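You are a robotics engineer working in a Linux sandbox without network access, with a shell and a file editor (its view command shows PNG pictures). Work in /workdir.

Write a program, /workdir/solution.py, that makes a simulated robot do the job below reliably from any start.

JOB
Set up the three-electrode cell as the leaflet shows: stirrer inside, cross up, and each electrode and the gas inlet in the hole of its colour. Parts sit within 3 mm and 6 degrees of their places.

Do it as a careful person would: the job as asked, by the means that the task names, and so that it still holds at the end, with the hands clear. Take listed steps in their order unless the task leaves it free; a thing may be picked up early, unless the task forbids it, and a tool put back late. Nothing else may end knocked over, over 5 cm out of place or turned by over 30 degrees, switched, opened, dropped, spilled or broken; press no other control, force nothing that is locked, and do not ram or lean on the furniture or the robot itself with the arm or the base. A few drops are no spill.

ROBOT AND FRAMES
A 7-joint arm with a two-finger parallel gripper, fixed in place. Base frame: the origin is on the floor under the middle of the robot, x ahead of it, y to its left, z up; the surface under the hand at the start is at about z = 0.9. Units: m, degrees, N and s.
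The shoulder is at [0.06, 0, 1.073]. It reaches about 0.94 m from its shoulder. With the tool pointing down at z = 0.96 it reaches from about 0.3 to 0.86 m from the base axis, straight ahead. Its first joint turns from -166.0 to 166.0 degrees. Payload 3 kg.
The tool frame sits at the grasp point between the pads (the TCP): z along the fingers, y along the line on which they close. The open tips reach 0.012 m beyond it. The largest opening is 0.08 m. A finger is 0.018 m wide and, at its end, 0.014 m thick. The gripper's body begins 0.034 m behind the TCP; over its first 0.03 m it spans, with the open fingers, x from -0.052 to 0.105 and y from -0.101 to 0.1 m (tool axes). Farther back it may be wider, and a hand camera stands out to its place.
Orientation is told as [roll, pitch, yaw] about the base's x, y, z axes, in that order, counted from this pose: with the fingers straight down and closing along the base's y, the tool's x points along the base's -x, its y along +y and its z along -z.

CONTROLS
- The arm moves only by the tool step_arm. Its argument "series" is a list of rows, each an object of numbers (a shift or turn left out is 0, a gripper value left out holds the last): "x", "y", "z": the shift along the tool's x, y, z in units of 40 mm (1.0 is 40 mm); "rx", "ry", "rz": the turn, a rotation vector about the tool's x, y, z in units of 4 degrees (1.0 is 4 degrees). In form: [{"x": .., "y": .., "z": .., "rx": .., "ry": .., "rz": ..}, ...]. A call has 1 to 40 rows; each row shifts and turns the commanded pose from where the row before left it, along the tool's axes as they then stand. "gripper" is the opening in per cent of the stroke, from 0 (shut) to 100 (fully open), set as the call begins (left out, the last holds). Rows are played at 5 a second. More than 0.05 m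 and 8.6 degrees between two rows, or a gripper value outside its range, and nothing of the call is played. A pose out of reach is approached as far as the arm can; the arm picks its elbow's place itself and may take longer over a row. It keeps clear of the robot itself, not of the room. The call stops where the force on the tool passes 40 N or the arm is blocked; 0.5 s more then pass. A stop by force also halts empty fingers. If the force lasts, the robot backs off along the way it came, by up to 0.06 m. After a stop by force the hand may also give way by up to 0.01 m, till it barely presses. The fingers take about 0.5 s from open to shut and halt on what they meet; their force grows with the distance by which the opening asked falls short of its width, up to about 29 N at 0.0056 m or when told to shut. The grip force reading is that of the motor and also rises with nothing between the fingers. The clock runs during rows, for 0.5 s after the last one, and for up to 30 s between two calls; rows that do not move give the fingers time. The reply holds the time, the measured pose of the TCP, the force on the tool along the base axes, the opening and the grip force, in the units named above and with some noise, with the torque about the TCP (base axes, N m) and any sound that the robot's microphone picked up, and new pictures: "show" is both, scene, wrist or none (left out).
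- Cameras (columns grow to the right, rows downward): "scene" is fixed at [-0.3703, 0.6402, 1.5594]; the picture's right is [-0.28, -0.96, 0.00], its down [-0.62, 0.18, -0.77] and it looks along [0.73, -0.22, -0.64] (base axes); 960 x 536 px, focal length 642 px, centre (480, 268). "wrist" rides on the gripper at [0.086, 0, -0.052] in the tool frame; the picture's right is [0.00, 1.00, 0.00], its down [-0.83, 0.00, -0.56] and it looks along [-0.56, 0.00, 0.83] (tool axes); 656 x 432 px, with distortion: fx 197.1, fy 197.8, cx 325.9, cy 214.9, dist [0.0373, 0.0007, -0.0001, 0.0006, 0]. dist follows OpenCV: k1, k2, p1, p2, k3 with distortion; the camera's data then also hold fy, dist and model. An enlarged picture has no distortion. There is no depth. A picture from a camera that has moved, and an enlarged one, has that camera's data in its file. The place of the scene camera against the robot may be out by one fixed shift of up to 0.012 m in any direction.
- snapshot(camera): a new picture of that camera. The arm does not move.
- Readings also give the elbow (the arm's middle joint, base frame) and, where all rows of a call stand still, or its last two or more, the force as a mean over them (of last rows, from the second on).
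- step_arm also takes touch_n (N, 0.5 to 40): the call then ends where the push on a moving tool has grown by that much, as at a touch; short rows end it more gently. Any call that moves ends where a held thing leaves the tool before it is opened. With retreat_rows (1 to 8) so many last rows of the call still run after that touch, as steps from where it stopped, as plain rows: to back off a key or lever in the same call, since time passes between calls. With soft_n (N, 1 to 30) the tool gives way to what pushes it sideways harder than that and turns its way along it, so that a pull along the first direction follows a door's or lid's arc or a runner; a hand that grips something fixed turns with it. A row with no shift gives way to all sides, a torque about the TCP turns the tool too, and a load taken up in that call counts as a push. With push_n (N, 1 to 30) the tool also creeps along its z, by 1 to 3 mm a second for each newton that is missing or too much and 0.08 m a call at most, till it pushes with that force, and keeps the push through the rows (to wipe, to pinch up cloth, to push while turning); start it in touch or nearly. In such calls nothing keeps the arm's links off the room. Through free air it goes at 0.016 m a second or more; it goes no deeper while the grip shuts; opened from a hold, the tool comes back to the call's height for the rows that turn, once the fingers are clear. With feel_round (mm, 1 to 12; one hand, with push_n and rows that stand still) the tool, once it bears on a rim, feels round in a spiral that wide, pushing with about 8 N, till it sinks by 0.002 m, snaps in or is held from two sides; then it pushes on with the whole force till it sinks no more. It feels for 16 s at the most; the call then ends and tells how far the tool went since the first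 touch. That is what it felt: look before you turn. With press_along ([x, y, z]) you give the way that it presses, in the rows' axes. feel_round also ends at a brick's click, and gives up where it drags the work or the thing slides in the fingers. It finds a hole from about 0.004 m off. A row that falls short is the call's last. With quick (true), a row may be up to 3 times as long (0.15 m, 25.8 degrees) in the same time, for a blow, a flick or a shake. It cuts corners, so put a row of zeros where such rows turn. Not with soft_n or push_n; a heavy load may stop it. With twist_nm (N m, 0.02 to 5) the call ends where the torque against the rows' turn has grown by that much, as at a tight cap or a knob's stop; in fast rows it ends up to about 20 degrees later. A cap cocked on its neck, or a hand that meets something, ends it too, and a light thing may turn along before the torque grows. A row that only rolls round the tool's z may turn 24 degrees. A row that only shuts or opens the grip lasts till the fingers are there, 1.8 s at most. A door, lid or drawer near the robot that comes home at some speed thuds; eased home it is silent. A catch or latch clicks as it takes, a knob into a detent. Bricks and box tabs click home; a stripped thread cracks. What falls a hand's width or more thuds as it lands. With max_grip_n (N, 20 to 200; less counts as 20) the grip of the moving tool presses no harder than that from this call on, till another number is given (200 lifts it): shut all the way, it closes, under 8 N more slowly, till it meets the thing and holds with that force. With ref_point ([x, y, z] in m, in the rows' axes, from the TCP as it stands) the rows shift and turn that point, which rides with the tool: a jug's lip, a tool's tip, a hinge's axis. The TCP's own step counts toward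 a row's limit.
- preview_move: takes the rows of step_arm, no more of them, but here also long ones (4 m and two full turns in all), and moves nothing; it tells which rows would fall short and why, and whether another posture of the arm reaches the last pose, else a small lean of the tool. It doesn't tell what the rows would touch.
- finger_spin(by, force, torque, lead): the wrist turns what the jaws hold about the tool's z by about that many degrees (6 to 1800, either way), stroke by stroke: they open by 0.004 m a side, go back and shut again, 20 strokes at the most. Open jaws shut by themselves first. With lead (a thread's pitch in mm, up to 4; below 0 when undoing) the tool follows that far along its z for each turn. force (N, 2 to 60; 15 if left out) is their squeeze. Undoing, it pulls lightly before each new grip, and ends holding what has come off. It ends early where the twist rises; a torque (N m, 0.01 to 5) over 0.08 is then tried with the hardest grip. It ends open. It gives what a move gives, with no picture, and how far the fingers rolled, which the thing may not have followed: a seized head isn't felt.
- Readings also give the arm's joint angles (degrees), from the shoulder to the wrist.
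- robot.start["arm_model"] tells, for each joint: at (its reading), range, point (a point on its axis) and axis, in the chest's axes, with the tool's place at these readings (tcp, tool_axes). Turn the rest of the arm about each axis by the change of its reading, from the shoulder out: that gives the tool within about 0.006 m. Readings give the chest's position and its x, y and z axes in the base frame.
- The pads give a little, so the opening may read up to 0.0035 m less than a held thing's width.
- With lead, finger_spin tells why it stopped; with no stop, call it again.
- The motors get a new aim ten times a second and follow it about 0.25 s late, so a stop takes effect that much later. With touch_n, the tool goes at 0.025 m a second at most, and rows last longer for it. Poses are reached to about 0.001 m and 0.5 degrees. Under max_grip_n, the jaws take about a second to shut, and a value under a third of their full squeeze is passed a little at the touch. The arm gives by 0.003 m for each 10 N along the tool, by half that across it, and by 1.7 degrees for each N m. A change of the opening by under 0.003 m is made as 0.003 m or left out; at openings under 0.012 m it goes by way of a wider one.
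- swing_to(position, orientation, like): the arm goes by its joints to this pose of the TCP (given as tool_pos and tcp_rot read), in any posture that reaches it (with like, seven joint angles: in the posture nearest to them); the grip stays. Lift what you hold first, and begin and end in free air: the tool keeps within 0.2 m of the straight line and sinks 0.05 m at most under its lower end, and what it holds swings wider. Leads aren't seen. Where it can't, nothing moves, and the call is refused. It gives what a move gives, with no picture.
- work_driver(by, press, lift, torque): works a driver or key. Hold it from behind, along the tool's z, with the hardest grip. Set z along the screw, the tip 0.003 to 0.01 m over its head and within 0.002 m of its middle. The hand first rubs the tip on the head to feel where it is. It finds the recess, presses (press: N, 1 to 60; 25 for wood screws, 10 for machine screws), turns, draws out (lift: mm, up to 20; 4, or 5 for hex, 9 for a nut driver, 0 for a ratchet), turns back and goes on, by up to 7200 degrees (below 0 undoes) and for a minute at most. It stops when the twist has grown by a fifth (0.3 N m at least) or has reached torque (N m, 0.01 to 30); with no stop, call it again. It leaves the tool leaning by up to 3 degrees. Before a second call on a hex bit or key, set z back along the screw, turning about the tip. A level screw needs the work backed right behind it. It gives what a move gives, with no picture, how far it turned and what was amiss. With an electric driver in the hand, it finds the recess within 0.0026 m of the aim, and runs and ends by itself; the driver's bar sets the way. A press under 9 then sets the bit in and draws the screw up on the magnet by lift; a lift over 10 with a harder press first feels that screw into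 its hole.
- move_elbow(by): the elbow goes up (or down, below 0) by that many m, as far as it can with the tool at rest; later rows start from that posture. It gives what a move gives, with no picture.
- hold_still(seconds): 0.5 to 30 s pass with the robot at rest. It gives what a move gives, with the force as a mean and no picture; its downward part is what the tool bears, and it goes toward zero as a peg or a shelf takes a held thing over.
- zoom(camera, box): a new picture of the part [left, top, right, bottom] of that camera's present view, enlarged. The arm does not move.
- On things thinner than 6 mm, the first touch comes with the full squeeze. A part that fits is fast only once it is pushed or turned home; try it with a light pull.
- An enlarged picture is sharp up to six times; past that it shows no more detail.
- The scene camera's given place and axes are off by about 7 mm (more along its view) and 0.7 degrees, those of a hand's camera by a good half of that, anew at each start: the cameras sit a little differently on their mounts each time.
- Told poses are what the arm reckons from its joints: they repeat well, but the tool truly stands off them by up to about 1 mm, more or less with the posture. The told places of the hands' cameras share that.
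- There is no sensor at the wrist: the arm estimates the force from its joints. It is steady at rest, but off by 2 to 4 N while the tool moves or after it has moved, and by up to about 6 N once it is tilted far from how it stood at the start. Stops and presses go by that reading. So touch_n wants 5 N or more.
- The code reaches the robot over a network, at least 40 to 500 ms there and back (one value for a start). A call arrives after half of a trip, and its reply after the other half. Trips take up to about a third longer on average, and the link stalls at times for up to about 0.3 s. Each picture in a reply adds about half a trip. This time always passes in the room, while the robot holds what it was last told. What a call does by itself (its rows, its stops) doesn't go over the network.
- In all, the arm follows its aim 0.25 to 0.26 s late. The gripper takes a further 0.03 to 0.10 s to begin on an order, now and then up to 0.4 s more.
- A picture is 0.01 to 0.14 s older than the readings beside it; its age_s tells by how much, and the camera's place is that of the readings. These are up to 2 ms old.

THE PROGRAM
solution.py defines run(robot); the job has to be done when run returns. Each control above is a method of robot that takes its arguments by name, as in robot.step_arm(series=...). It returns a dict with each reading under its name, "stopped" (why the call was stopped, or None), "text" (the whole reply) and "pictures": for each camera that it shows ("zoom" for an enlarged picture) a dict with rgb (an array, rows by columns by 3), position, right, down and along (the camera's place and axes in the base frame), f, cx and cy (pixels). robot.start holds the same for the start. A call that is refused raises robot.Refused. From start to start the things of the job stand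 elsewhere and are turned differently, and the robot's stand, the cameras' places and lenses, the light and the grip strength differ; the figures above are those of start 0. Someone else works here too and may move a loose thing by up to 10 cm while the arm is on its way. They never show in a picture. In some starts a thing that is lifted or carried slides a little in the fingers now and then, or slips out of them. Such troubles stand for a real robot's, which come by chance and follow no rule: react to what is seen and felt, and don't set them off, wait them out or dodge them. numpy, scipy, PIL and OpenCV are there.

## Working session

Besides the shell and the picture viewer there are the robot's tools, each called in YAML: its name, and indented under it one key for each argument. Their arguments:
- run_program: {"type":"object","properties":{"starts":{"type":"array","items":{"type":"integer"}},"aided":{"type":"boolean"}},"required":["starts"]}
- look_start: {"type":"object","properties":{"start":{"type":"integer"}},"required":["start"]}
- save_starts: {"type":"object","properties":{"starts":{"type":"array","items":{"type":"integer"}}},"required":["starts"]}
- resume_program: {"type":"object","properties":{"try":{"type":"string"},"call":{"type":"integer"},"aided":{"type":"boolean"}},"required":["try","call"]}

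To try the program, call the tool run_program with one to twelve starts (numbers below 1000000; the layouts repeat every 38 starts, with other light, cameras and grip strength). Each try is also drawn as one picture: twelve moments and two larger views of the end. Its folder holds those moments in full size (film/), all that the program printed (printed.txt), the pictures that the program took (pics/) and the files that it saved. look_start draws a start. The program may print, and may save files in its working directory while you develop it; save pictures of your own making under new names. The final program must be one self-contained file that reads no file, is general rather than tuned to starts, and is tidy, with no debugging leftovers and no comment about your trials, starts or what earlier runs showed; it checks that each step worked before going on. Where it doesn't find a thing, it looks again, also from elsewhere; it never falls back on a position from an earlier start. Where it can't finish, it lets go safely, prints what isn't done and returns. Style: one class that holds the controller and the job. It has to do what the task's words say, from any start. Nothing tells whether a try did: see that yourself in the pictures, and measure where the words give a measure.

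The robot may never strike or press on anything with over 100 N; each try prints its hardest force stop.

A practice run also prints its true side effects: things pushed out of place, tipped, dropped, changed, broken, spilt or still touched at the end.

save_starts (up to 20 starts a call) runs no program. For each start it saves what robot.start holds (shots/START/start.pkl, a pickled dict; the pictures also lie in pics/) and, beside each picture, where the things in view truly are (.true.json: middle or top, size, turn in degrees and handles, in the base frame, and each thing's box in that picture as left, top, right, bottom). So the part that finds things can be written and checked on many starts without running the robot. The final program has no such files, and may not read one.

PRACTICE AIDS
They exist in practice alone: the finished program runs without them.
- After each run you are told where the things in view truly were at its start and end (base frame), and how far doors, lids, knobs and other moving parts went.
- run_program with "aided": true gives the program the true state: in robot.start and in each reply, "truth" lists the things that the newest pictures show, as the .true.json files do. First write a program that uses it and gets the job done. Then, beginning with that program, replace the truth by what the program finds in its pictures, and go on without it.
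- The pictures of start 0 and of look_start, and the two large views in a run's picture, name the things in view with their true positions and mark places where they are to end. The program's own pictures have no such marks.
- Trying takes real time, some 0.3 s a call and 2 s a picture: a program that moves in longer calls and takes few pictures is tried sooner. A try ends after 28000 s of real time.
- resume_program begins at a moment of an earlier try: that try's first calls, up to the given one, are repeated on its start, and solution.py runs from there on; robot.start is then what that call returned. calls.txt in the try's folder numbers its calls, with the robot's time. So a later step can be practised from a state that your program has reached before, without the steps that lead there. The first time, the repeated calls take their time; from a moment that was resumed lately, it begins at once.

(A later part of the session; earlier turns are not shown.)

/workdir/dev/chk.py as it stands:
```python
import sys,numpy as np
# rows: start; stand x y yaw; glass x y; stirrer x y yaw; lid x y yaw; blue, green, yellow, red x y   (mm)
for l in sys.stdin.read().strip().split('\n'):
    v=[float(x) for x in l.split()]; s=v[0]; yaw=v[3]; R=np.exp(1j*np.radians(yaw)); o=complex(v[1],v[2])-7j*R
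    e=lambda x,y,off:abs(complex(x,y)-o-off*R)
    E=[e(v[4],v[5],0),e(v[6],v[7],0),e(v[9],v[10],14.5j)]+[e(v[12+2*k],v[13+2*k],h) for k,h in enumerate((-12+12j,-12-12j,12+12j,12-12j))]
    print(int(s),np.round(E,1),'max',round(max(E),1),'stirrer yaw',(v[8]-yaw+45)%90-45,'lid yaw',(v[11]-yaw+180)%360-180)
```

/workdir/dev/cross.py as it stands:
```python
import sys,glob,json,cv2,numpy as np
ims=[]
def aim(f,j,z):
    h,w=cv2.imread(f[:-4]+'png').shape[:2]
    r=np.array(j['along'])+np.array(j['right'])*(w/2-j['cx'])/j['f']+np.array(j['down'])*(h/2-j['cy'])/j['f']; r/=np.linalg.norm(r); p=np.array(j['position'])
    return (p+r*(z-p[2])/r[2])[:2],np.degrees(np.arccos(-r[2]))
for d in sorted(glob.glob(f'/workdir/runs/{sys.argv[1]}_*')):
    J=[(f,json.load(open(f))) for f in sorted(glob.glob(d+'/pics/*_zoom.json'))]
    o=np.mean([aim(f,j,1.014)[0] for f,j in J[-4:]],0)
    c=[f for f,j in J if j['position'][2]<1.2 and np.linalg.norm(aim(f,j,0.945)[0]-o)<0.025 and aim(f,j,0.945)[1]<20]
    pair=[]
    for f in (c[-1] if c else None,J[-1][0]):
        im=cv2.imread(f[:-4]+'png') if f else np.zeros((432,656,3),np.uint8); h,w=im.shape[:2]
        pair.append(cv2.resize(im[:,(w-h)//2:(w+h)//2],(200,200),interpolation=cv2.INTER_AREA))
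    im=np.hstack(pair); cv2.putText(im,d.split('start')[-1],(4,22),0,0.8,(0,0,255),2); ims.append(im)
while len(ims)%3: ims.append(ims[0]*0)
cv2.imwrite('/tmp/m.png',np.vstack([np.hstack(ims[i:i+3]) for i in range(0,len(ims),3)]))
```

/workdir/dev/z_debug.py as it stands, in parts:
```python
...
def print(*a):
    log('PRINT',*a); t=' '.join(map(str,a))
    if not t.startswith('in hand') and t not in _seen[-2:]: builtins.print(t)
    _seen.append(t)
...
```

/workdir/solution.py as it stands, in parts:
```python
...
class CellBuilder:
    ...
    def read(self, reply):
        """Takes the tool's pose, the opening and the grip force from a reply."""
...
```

View /workdir/runs/084_start654/film.png

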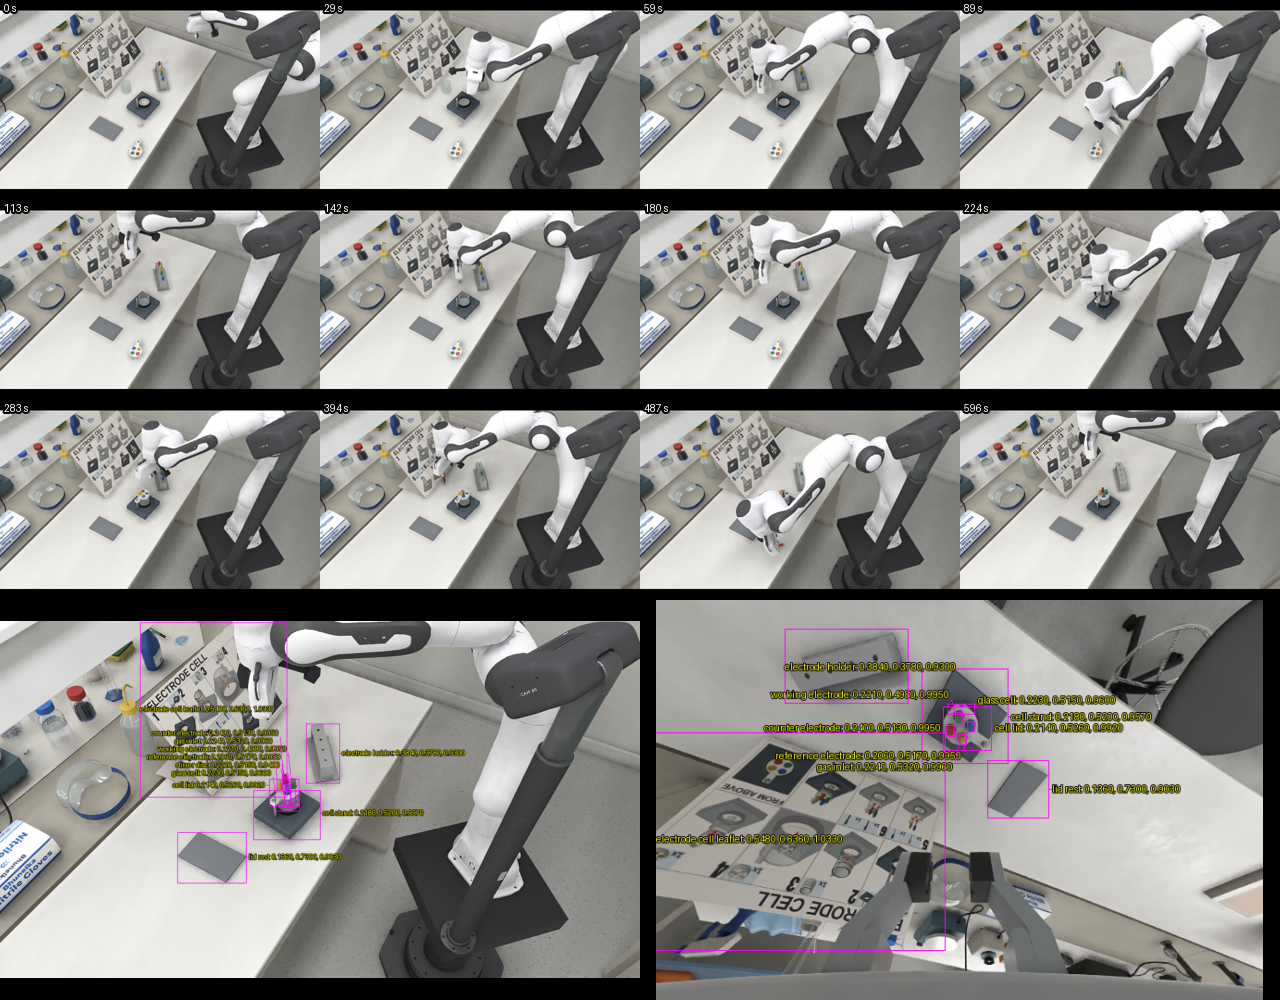

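View /workdir/runs/084_start650/film.png

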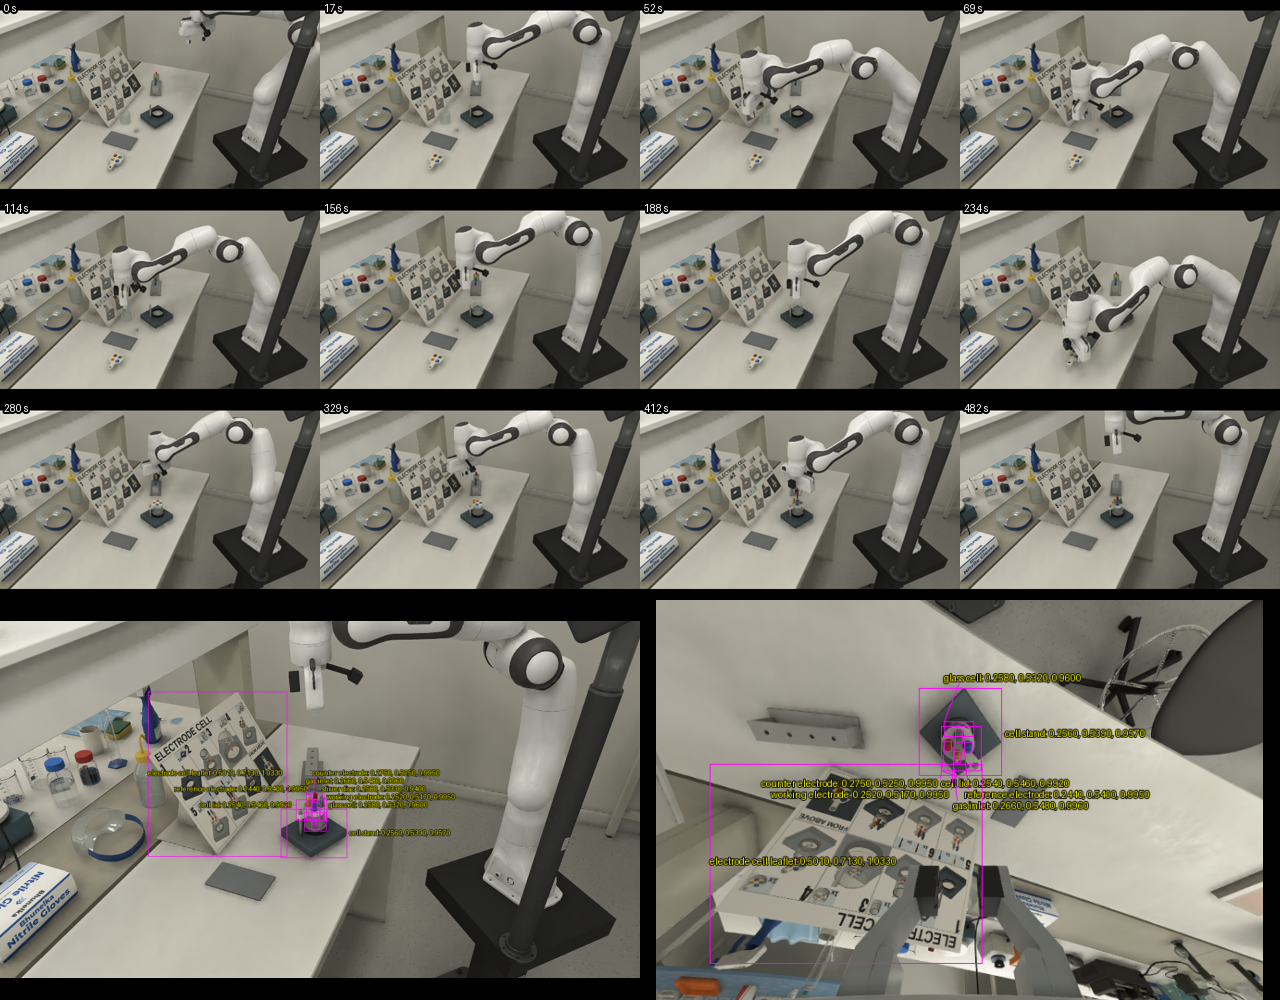

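```bash
cd /workdir && cmp solution.py dev/old/final_f.py && echo same; python3 - <<'EOF'
import ast,re
src=open('/workdir/solution.py').read()
t=ast.parse(src)
names=[n.name for n in ast.walk(t) if isinstance(n,ast.FunctionDef)]
print('unused functions:',[n for n in names if len(re.findall(r'\b'+n+r'\b',src))<2 and not n.startswith(('guess_','__'))])
consts=[x.id for n in t.body if isinstance(n,ast.Assign) for tg in n.targets for x in ast.walk(tg) if isinstance(x,ast.Name)]
print('unused constants:',[c for c in consts if len(re.findall(r'\b'+c+r'\b',src))<2])
print('classes:',[n.name for n in t.body if isinstance(n,ast.ClassDef)])
print([l for l in src.split('\n') if l.startswith(('import','from'))])
EOF
grep -n '#' solution.py | cut -c1-150; ls runs/084_start654 runs/084_start654/film
```

```text
same
unused functions: []
unused constants: []
classes: ['CellBuilder']
['import itertools', 'import cv2', 'import numpy as np', 'from numpy.linalg import inv, norm', 'from scipy.ndimage import gaussian_filter1d, uniform_filter1d', 'from scipy.optimize import minimize', 'from scipy.spatial.transform import Rotation']
20:# Frames: the stand's lies under the middle of its ring with y towards the rod, the lid's under its
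21:# plug with y towards the tab, an electrode's under its cap, the leaflet's in its printed face.
29:# Solids as (half width, half depth, corner radius, y of the middle, lowest z, highest z).
41:# Brightness of the leaflet's face in squares of 20 mm, from its top row down.
51:# For each kind of outline, the mix of red, green and blue that is higher on its left side.
59:# The share of a thing's outlines that has to lie on edges for it to count as seen.
62:# Places to look for the stand from, as (angle aside, distance from the shoulder).
65:# Where a thing may be, as (height over the bench, lying): first as it is laid out, then after a fall.
76:# How a fallen stirrer may lie, as (lean, spin): cross up, on its rim, on its rim and two ribs, or cross down.
78:# The lean of an electrode on a level floor, with its tip down and flat on its cap.
81:# For each part: height of the finger tips in its frame, its width between the pads, the opening
82:# before the grip, the opening that lets it go, and how far above its place it first meets anything.
89:# How far the fingers may slant from a part's axis when they take it, and when they put it in its place.
91:# The point of a part that first meets its seat, where that is not the middle of its foot.
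214:    # ------------------------------------------------------------------ room and reach
348:    # ------------------------------------------------------------------ moving
413:    # ------------------------------------------------------------------ pictures
469:    # ------------------------------------------------------------------ fitting shapes to edges
608:    # ------------------------------------------------------------------ searching pictures
890:    # ------------------------------------------------------------------ looking
1030:    # ------------------------------------------------------------------ choosing grips
1225:    # ------------------------------------------------------------------ the steps
runs/084_start654:
calls.txt
film
film.png
pics
printed.txt
solution.py

runs/084_start654/film:
00_0s.png
01_29s.png
02_59s.png
03_89s.png
04_113s.png
05_142s.png
06_180s.png
07_224s.png
08_283s.png
09_394s.png
10_487s.png
11_596s.png
```

run_program:
  starts: [655,656,657,658,659,660,661,662,663,664,665,666]

```text
start 655: the program ran to its end; ended at 499 s after 271 calls; force stops 0; side effects: none; picture: runs/085_start655/film.png
truly, at the start (base frame, m): cell stand middle [0.372, 0.598, 0.957], turned 43.0 degrees; glass cell middle [0.231, 0.56, 0.93], turned -45.0 degrees; stirrer disc middle [0.209, 0.864, 0.913], turned -100.0 degrees; cell lid middle [0.082, 0.678, 0.909], turned 117.0 degrees; reference electrode middle [0.451, 0.483, 0.953], turned -42.0 degrees; working electrode middle [0.481, 0.457, 0.953], turned -42.0 degrees; gas inlet middle [0.51, 0.43, 0.954], turned -42.0 degrees; counter electrode middle [0.54, 0.403, 0.953], turned -42.0 degrees; electrode holder middle [0.495, 0.443, 0.93], turned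 -42.0 degrees
truly, at the end (base frame, m): cell stand middle [0.372, 0.598, 0.957], turned 43.0 degrees; glass cell middle [0.377, 0.594, 0.96], turned -141.0 degrees; stirrer disc middle [0.377, 0.593, 0.94], turned -137.0 degrees; cell lid middle [0.367, 0.605, 0.992], turned 44.0 degrees; reference electrode middle [0.36, 0.594, 0.995], turned -99.0 degrees; working electrode middle [0.377, 0.578, 0.995], turned -14.0 degrees; gas inlet middle [0.377, 0.611, 0.996], turned -43.0 degrees; counter electrode middle [0.394, 0.594, 0.995], turned 47.0 degrees; electrode holder middle [0.495, 0.443, 0.93], turned -42.0 degrees; electrode cell leaflet middle [0.589, 0.695, 1.033], turned -33.0 degrees
The cell is set up.

start 656: the program ran to its end; ended at 381 s after 243 calls; force stops 0; side effects: none; picture: runs/085_start656/film.png
truly, at the start (base frame, m): cell stand middle [0.322, 0.565, 0.957], turned 138.0 degrees; glass cell middle [0.127, 0.571, 0.93], turned -46.0 degrees; stirrer disc middle [0.253, 0.692, 0.907], turned -154.0 degrees; cell lid middle [-0.02, 0.835, 0.909], turned -25.0 degrees; reference electrode middle [0.424, 0.419, 0.953], turned -8.0 degrees; working electrode middle [0.463, 0.413, 0.953], turned -8.0 degrees; gas inlet middle [0.503, 0.408, 0.954], turned -8.0 degrees; counter electrode middle [0.543, 0.402, 0.953], turned -8.0 degrees; electrode holder middle [0.483, 0.411, 0.93], turned -8.0 degrees
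truly, at the end (base frame, m): cell stand middle [0.322, 0.565, 0.957], turned 138.0 degrees; glass cell middle [0.326, 0.57, 0.96], turned -54.0 degrees; stirrer disc middle [0.326, 0.571, 0.94], turned -132.0 degrees; cell lid middle [0.316, 0.559, 0.992], turned 138.0 degrees; reference electrode middle [0.327, 0.553, 0.995], turned 111.0 degrees; working electrode middle [0.343, 0.571, 0.995], turned -66.0 degrees; gas inlet middle [0.309, 0.569, 0.996], turned 60.0 degrees; counter electrode middle [0.325, 0.587, 0.995], turned -5.0 degrees; electrode holder middle [0.483, 0.411, 0.93], turned -8.0 degrees; electrode cell leaflet middle [0.552, 0.697, 1.033], turned -41.0 degrees
The cell is set up.

start 657: the program ran to its end; ended at 498 s after 286 calls; force stops 0; side effects: none; picture: runs/085_start657/film.png
truly, at the start (base frame, m): cell stand middle [0.409, 0.535, 0.957], turned -49.0 degrees; glass cell middle [0.47, 0.379, 0.93], turned 122.0 degrees; stirrer disc middle [0.335, 0.657, 0.907], turned -94.0 degrees; cell lid middle [0.154, 0.653, 0.909], turned -32.0 degrees; reference electrode middle [0.533, 0.466, 0.953], turned -46.0 degrees; working electrode middle [0.561, 0.437, 0.953], turned -46.0 degrees; gas inlet middle [0.588, 0.408, 0.954], turned -46.0 degrees; counter electrode middle [0.616, 0.379, 0.953], turned -46.0 degrees; electrode holder middle [0.575, 0.423, 0.93], turned -46.0 degrees; electrode cell leaflet middle [0.627, 0.642, 1.033], turned -55.0 degrees
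truly, at the end (base frame, m): cell stand middle [0.323, 0.524, 0.957], turned -49.0 degrees; glass cell middle [0.317, 0.52, 0.96], turned -102.0 degrees; stirrer disc middle [0.318, 0.52, 0.94], turned 41.0 degrees; cell lid middle [0.329, 0.53, 0.992], turned -50.0 degrees; reference electrode middle [0.319, 0.538, 0.995], turned -6.0 degrees; working electrode middle [0.301, 0.522, 0.995], turned -101.0 degrees; gas inlet middle [0.334, 0.519, 0.996], turned 47.0 degrees; counter electrode middle [0.316, 0.504, 0.995], turned -36.0 degrees; electrode cell leaflet middle [0.627, 0.642, 1.033], turned -55.0 degrees; electrode holder middle [0.575, 0.423, 0.93], turned -46.0 degrees
Trouble: the views of the stand do not agree.
The cell is set up.

start 658: the program ran to its end; ended at 459 s after 278 calls; force stops 0; side effects: none; picture: runs/085_start658/film.png
truly, at the start (base frame, m): cell stand middle [0.426, 0.556, 0.957], turned 108.0 degrees; glass cell middle [0.507, 0.424, 0.93], turned -53.0 degrees; stirrer disc middle [0.244, 0.657, 0.907], turned 173.0 degrees; cell lid middle [0.386, 0.853, 0.915], turned 94.0 degrees; reference electrode middle [0.641, 0.475, 0.953], turned -55.0 degrees; working electrode middle [0.665, 0.442, 0.953], turned -55.0 degrees; gas inlet middle [0.688, 0.41, 0.954], turned -55.0 degrees; counter electrode middle [0.711, 0.377, 0.953], turned -55.0 degrees
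truly, at the end (base frame, m): cell stand middle [0.426, 0.556, 0.957], turned 108.0 degrees; glass cell middle [0.433, 0.558, 0.96], turned -55.0 degrees; stirrer disc middle [0.432, 0.558, 0.94], turned -162.0 degrees; cell lid middle [0.419, 0.554, 0.992], turned 107.0 degrees; reference electrode middle [0.426, 0.543, 0.995], turned -37.0 degrees; working electrode middle [0.448, 0.55, 0.995], turned 50.0 degrees; gas inlet middle [0.418, 0.565, 0.996], turned -68.0 degrees; counter electrode middle [0.441, 0.573, 0.995], turned -72.0 degrees
The cell is set up.

start 659: the program ran to its end; ended at 430 s after 252 calls; force stops 0; side effects: none; picture: runs/085_start659/film.png
truly, at the start (base frame, m): cell stand middle [0.397, 0.509, 0.957], turned 74.0 degrees; glass cell middle [0.445, 0.663, 0.93], turned 171.0 degrees; stirrer disc middle [0.338, 0.641, 0.907], turned 28.0 degrees; cell lid middle [0.194, 0.749, 0.913], turned 52.0 degrees; reference electrode middle [0.554, 0.439, 0.953], turned -18.0 degrees; working electrode middle [0.592, 0.426, 0.953], turned -18.0 degrees; gas inlet middle [0.63, 0.414, 0.954], turned -18.0 degrees; counter electrode middle [0.668, 0.401, 0.953], turned -18.0 degrees; electrode holder middle [0.611, 0.42, 0.93], turned -18.0 degrees
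truly, at the end (base frame, m): cell stand middle [0.397, 0.509, 0.957], turned 74.0 degrees; glass cell middle [0.404, 0.507, 0.96], turned 116.0 degrees; stirrer disc middle [0.406, 0.508, 0.94], turned 75.0 degrees; cell lid middle [0.389, 0.512, 0.992], turned 75.0 degrees; reference electrode middle [0.389, 0.5, 0.995], turned 47.0 degrees; working electrode middle [0.412, 0.493, 0.995], turned 52.0 degrees; gas inlet middle [0.395, 0.522, 0.996], turned 20.0 degrees; counter electrode middle [0.418, 0.517, 0.995], turned -68.0 degrees; electrode holder middle [0.611, 0.42, 0.93], turned -18.0 degrees
The cell is set up.

start 660: the program ran to its end; ended at 418 s after 272 calls; force stops 0; side effects: none; picture: runs/085_start660/film.png
truly, at the start (base frame, m): cell stand middle [0.269, 0.663, 0.957], turned 140.0 degrees; glass cell middle [0.448, 0.664, 0.93], turned 98.0 degrees; stirrer disc middle [0.33, 0.801, 0.907], turned 125.0 degrees; cell lid middle [0.108, 0.722, 0.909], turned -109.0 degrees; reference electrode middle [0.35, 0.527, 0.953], turned -17.0 degrees; working electrode middle [0.388, 0.515, 0.953], turned -17.0 degrees; gas inlet middle [0.426, 0.503, 0.954], turned -17.0 degrees; counter electrode middle [0.464, 0.491, 0.953], turned -17.0 degrees; electrode holder middle [0.407, 0.509, 0.93], turned -17.0 degrees
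truly, at the end (base frame, m): cell stand middle [0.269, 0.663, 0.957], turned 140.0 degrees; glass cell middle [0.273, 0.668, 0.96], turned 110.0 degrees; stirrer disc middle [0.273, 0.669, 0.94], turned -43.0 degrees; cell lid middle [0.263, 0.657, 0.992], turned 141.0 degrees; reference electrode middle [0.275, 0.652, 0.995], turned 113.0 degrees; working electrode middle [0.29, 0.671, 0.995], turned -81.0 degrees; gas inlet middle [0.256, 0.667, 0.996], turned 68.0 degrees; counter electrode middle [0.271, 0.685, 0.995], turned -23.0 degrees; electrode holder middle [0.407, 0.509, 0.93], turned -17.0 degrees
The cell is set up.

start 661: the program ran to its end; ended at 460 s after 272 calls; force stops 0; side effects: none; picture: runs/085_start661/film.png
truly, at the start (base frame, m): cell stand middle [0.368, 0.429, 0.957], turned -141.0 degrees; glass cell middle [0.247, 0.502, 0.93], turned -36.0 degrees; stirrer disc middle [0.177, 0.419, 0.907], turned -102.0 degrees; cell lid middle [0.161, 0.622, 0.915], turned -65.0 degrees; reference electrode middle [0.433, 0.311, 0.953], turned -56.0 degrees; working electrode middle [0.455, 0.278, 0.953], turned -56.0 degrees; gas inlet middle [0.478, 0.245, 0.954], turned -56.0 degrees; counter electrode middle [0.5, 0.212, 0.953], turned -56.0 degrees; electrode holder middle [0.466, 0.262, 0.93], turned -56.0 degrees
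truly, at the end (base frame, m): cell stand middle [0.368, 0.429, 0.957], turned -141.0 degrees; glass cell middle [0.364, 0.435, 0.96], turned -20.0 degrees; stirrer disc middle [0.364, 0.435, 0.94], turned -141.0 degrees; cell lid middle [0.373, 0.423, 0.992], turned -141.0 degrees; reference electrode middle [0.38, 0.433, 0.995], turned -97.0 degrees; working electrode middle [0.365, 0.452, 0.995], turned -20.0 degrees; gas inlet middle [0.362, 0.418, 0.996], turned -57.0 degrees; counter electrode middle [0.347, 0.437, 0.995], turned 49.0 degrees; electrode cell leaflet middle [0.536, 0.607, 1.033], turned -45.0 degrees; electrode holder middle [0.467, 0.262, 0.93], turned -56.0 degrees
Trouble: the glass is not where it was.
Trouble: two views of the lid do not agree.
The cell is set up.

start 662: the program ran to its end; ended at 468 s after 251 calls; force stops 0; side effects: none; picture: runs/085_start662/film.png
truly, at the start (base frame, m): cell stand middle [0.443, 0.44, 0.957], turned 109.0 degrees; glass cell middle [0.339, 0.551, 0.93], turned 11.0 degrees; stirrer disc middle [0.226, 0.526, 0.907], turned -34.0 degrees; cell lid middle [0.268, 0.743, 0.909], turned -104.0 degrees; reference electrode middle [0.527, 0.284, 0.953], turned -33.0 degrees; working electrode middle [0.561, 0.263, 0.953], turned -33.0 degrees; gas inlet middle [0.594, 0.241, 0.954], turned -33.0 degrees; counter electrode middle [0.628, 0.22, 0.953], turned -33.0 degrees; lid rest middle [0.278, 0.66, 0.903], turned -45.0 degrees
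truly, at the end (base frame, m): cell stand middle [0.443, 0.44, 0.957], turned 109.0 degrees; glass cell middle [0.45, 0.443, 0.96], turned -5.0 degrees; stirrer disc middle [0.45, 0.442, 0.94], turned -71.0 degrees; cell lid middle [0.436, 0.437, 0.992], turned 109.0 degrees; reference electrode middle [0.443, 0.427, 0.995], turned 77.0 degrees; working electrode middle [0.465, 0.435, 0.995], turned 76.0 degrees; gas inlet middle [0.435, 0.45, 0.996], turned 37.0 degrees; counter electrode middle [0.457, 0.458, 0.995], turned -37.0 degrees; electrode cell leaflet middle [0.587, 0.582, 1.033], turned -46.0 degrees; electrode holder middle [0.577, 0.252, 0.93], turned -33.0 degrees
The cell is set up.

start 663: the program ran to its end; ended at 471 s after 243 calls; force stops 0; side effects: none; picture: runs/085_start663/film.png
truly, at the start (base frame, m): cell stand middle [0.397, 0.519, 0.957], turned 23.0 degrees; glass cell middle [0.296, 0.686, 0.93], turned -42.0 degrees; stirrer disc middle [0.139, 0.569, 0.907], turned -48.0 degrees; cell lid middle [0.229, 0.61, 0.909], turned -25.0 degrees; reference electrode middle [0.445, 0.377, 0.953], turned -45.0 degrees; working electrode middle [0.474, 0.348, 0.953], turned -45.0 degrees; gas inlet middle [0.502, 0.32, 0.954], turned -45.0 degrees; counter electrode middle [0.53, 0.292, 0.953], turned -45.0 degrees; electrode holder middle [0.488, 0.334, 0.93], turned -45.0 degrees
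truly, at the end (base frame, m): cell stand middle [0.397, 0.519, 0.957], turned 23.0 degrees; glass cell middle [0.4, 0.513, 0.96], turned -43.0 degrees; stirrer disc middle [0.4, 0.513, 0.94], turned -66.0 degrees; cell lid middle [0.395, 0.526, 0.992], turned 25.0 degrees; reference electrode middle [0.385, 0.519, 0.995], turned -126.0 degrees; working electrode middle [0.395, 0.497, 0.995], turned -26.0 degrees; gas inlet middle [0.407, 0.528, 0.996], turned -57.0 degrees; counter electrode middle [0.417, 0.507, 0.995], turned 35.0 degrees; electrode holder middle [0.488, 0.334, 0.93], turned -45.0 degrees; electrode cell leaflet middle [0.586, 0.655, 1.033], turned -39.0 degrees
The cell is set up.

start 664: the program ran to its end; ended at 400 s after 246 calls; force stops 0; side effects: none; picture: runs/085_start664/film.png
truly, at the start (base frame, m): cell stand middle [0.275, 0.441, 0.957], turned 149.0 degrees; glass cell middle [0.34, 0.616, 0.93], turned 121.0 degrees; stirrer disc middle [0.084, 0.754, 0.907], turned 110.0 degrees; cell lid middle [0.13, 0.489, 0.909], turned -30.0 degrees; reference electrode middle [0.45, 0.507, 0.953], turned -60.0 degrees; working electrode middle [0.47, 0.473, 0.953], turned -60.0 degrees; gas inlet middle [0.49, 0.438, 0.954], turned -60.0 degrees; counter electrode middle [0.509, 0.403, 0.953], turned -60.0 degrees; lid rest middle [0.172, 0.695, 0.903], turned -45.0 degrees; electrode holder middle [0.48, 0.455, 0.93], turned -60.0 degrees
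truly, at the end (base frame, m): cell stand middle [0.275, 0.441, 0.957], turned 149.0 degrees; glass cell middle [0.279, 0.447, 0.96], turned 124.0 degrees; stirrer disc middle [0.281, 0.447, 0.94], turned -122.0 degrees; cell lid middle [0.271, 0.434, 0.992], turned 148.0 degrees; reference electrode middle [0.283, 0.43, 0.995], turned -157.0 degrees; working electrode middle [0.296, 0.451, 0.995], turned -108.0 degrees; gas inlet middle [0.263, 0.442, 0.996], turned -68.0 degrees; counter electrode middle [0.276, 0.463, 0.995], turned -57.0 degrees; electrode holder middle [0.479, 0.455, 0.93], turned -60.0 degrees; electrode cell leaflet middle [0.564, 0.614, 1.033], turned -44.0 degrees; lid rest middle [0.172, 0.695, 0.903], turned -45.0 degrees
The cell is set up.

start 665: the program ran to its end; ended at 360 s after 247 calls; force stops 0; side effects: none; picture: runs/085_start665/film.png
truly, at the start (base frame, m): cell stand middle [0.427, 0.494, 0.957], turned 40.0 degrees; glass cell middle [0.303, 0.616, 0.93], turned -60.0 degrees; stirrer disc middle [0.315, 0.407, 0.907], turned 91.0 degrees; cell lid middle [0.207, 0.529, 0.909], turned 97.0 degrees; reference electrode middle [0.477, 0.345, 0.953], turned -44.0 degrees; working electrode middle [0.506, 0.317, 0.953], turned -44.0 degrees; gas inlet middle [0.535, 0.289, 0.954], turned -44.0 degrees; counter electrode middle [0.563, 0.261, 0.953], turned -44.0 degrees; electrode holder middle [0.52, 0.303, 0.93], turned -44.0 degrees
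truly, at the end (base frame, m): cell stand middle [0.427, 0.494, 0.957], turned 40.0 degrees; glass cell middle [0.432, 0.489, 0.96], turned -160.0 degrees; stirrer disc middle [0.432, 0.489, 0.94], turned 130.0 degrees; cell lid middle [0.422, 0.5, 0.992], turned 40.0 degrees; reference electrode middle [0.415, 0.49, 0.995], turned 6.0 degrees; working electrode middle [0.431, 0.472, 0.995], turned -9.0 degrees; gas inlet middle [0.433, 0.505, 0.996], turned 66.0 degrees; counter electrode middle [0.449, 0.487, 0.995], turned 56.0 degrees; electrode holder middle [0.52, 0.303, 0.93], turned -44.0 degrees; electrode cell leaflet middle [0.632, 0.619, 1.033], turned -48.0 degrees
The cell is set up.

start 666: the program ran to its end; ended at 486 s after 248 calls; force stops 0; side effects: none; picture: runs/085_start666/film.png
truly, at the start (base frame, m): cell stand middle [0.25, 0.402, 0.957], turned 175.0 degrees; glass cell middle [0.183, 0.616, 0.93], turned 58.0 degrees; stirrer disc middle [0.003, 0.594, 0.907], turned 109.0 degrees; cell lid middle [0.129, 0.509, 0.909], turned 97.0 degrees; reference electrode middle [0.35, 0.509, 0.953], turned -45.0 degrees; working electrode middle [0.378, 0.481, 0.953], turned -45.0 degrees; gas inlet middle [0.406, 0.453, 0.954], turned -45.0 degrees; counter electrode middle [0.434, 0.425, 0.953], turned -45.0 degrees; electrode holder middle [0.392, 0.467, 0.93], turned -45.0 degrees
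truly, at the end (base frame, m): cell stand middle [0.249, 0.4, 0.957], turned 173.0 degrees; glass cell middle [0.25, 0.407, 0.96], turned 51.0 degrees; stirrer disc middle [0.25, 0.408, 0.94], turned 84.0 degrees; cell lid middle [0.248, 0.392, 0.992], turned 173.0 degrees; reference electrode middle [0.261, 0.394, 0.995], turned -143.0 degrees; working electrode middle [0.264, 0.417, 0.995], turned -78.0 degrees; gas inlet middle [0.237, 0.397, 0.996], turned 53.0 degrees; counter electrode middle [0.24, 0.42, 0.995], turned -17.0 degrees; electrode cell leaflet middle [0.471, 0.665, 1.033], turned -59.0 degrees; electrode holder middle [0.392, 0.467, 0.93], turned -45.0 degrees
The cell is set up.
```

```bash
cd /workdir && python3 dev/chk.py <<'EOF'
655 372 598 43 377 594 377 593 -137 367 605 44 360 594 377 578 377 611 394 594
656 322 565 138 326 570 326 571 -132 316 559 138 327 553 343 571 309 569 325 587
657 323 524 -49 317 520 318 520 41 329 530 -50 319 538 301 522 334 519 316 504
658 426 556 108 433 558 432 558 -162 419 554 107 426 543 448 550 418 565 441 573
659 397 509 74 404 507 406 508 75 389 512 75 389 500 412 493 395 522 418 517
660 269 663 140 273 668 273 669 -43 263 657 141 275 652 290 671 256 667 271 685
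661 368 429 -141 364 435 364 435 -141 373 423 -141 380 433 365 452 362 418 347 437
662 443 440 109 450 443 450 442 -71 436 437 109 443 427 465 435 435 450 457 458
663 397 519 23 400 513 400 513 -66 395 526 25 385 519 395 497 407 528 417 507
664 275 441 149 279 447 281 447 -122 271 434 148 283 430 296 451 263 442 276 463
665 427 494 40 432 489 432 489 130 422 500 40 415 490 431 472 433 505 449 487
666 249 400 173 250 407 250 408 84 248 392 173 261 394 264 417 237 397 240 420
EOF
python3 dev/cross.py 085; cp /tmp/m.png /tmp/m85.png
```

```text
655 [1.1 0.3 1.5 0.6 2.2 1.2 1.7] max 2.2 stirrer yaw 0.0 lid yaw 1.0
656 [0.7 1.1 1.1 0.6 0.6 0.8 0.8] max 1.1 stirrer yaw 0.0 lid yaw 0.0
657 [0.9 0.7 1.1 1.7 1.4 1.  1.6] max 1.7 stirrer yaw 0.0 lid yaw -1.0
658 [0.4 0.7 0.3 1.  0.5 1.  0.7] max 1.0 stirrer yaw 0.0 lid yaw -1.0
659 [0.3 2.5 1.2 1.2 0.8 0.5 1.8] max 2.5 stirrer yaw 1.0 lid yaw 1.0
660 [0.6 0.8 1.2 0.5 1.2 0.6 1.1] max 1.2 stirrer yaw -3.0 lid yaw 1.0
661 [0.7 0.7 0.3 0.6 0.8 0.5 0.8] max 0.8 stirrer yaw 0.0 lid yaw 0.0
662 [0.8 0.5 0.6 0.8 0.2 0.7 0.5] max 0.8 stirrer yaw 0.0 lid yaw 0.0
663 [0.5 0.5 0.9 1.  1.6 1.  1.7] max 1.7 stirrer yaw 1.0 lid yaw 2.0
664 [0.4 2.4 0.6 0.6 0.9 1.2 1.6] max 2.4 stirrer yaw -1.0 lid yaw -1.0
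665 [0.6 0.6 0.3 0.4 1.  0.5 0.6] max 1.0 stirrer yaw 0.0 lid yaw 0.0
666 [0.2 1.1 0.6 0.8 0.9 0.7 0.7] max 1.1 stirrer yaw 1.0 lid yaw 0.0
```

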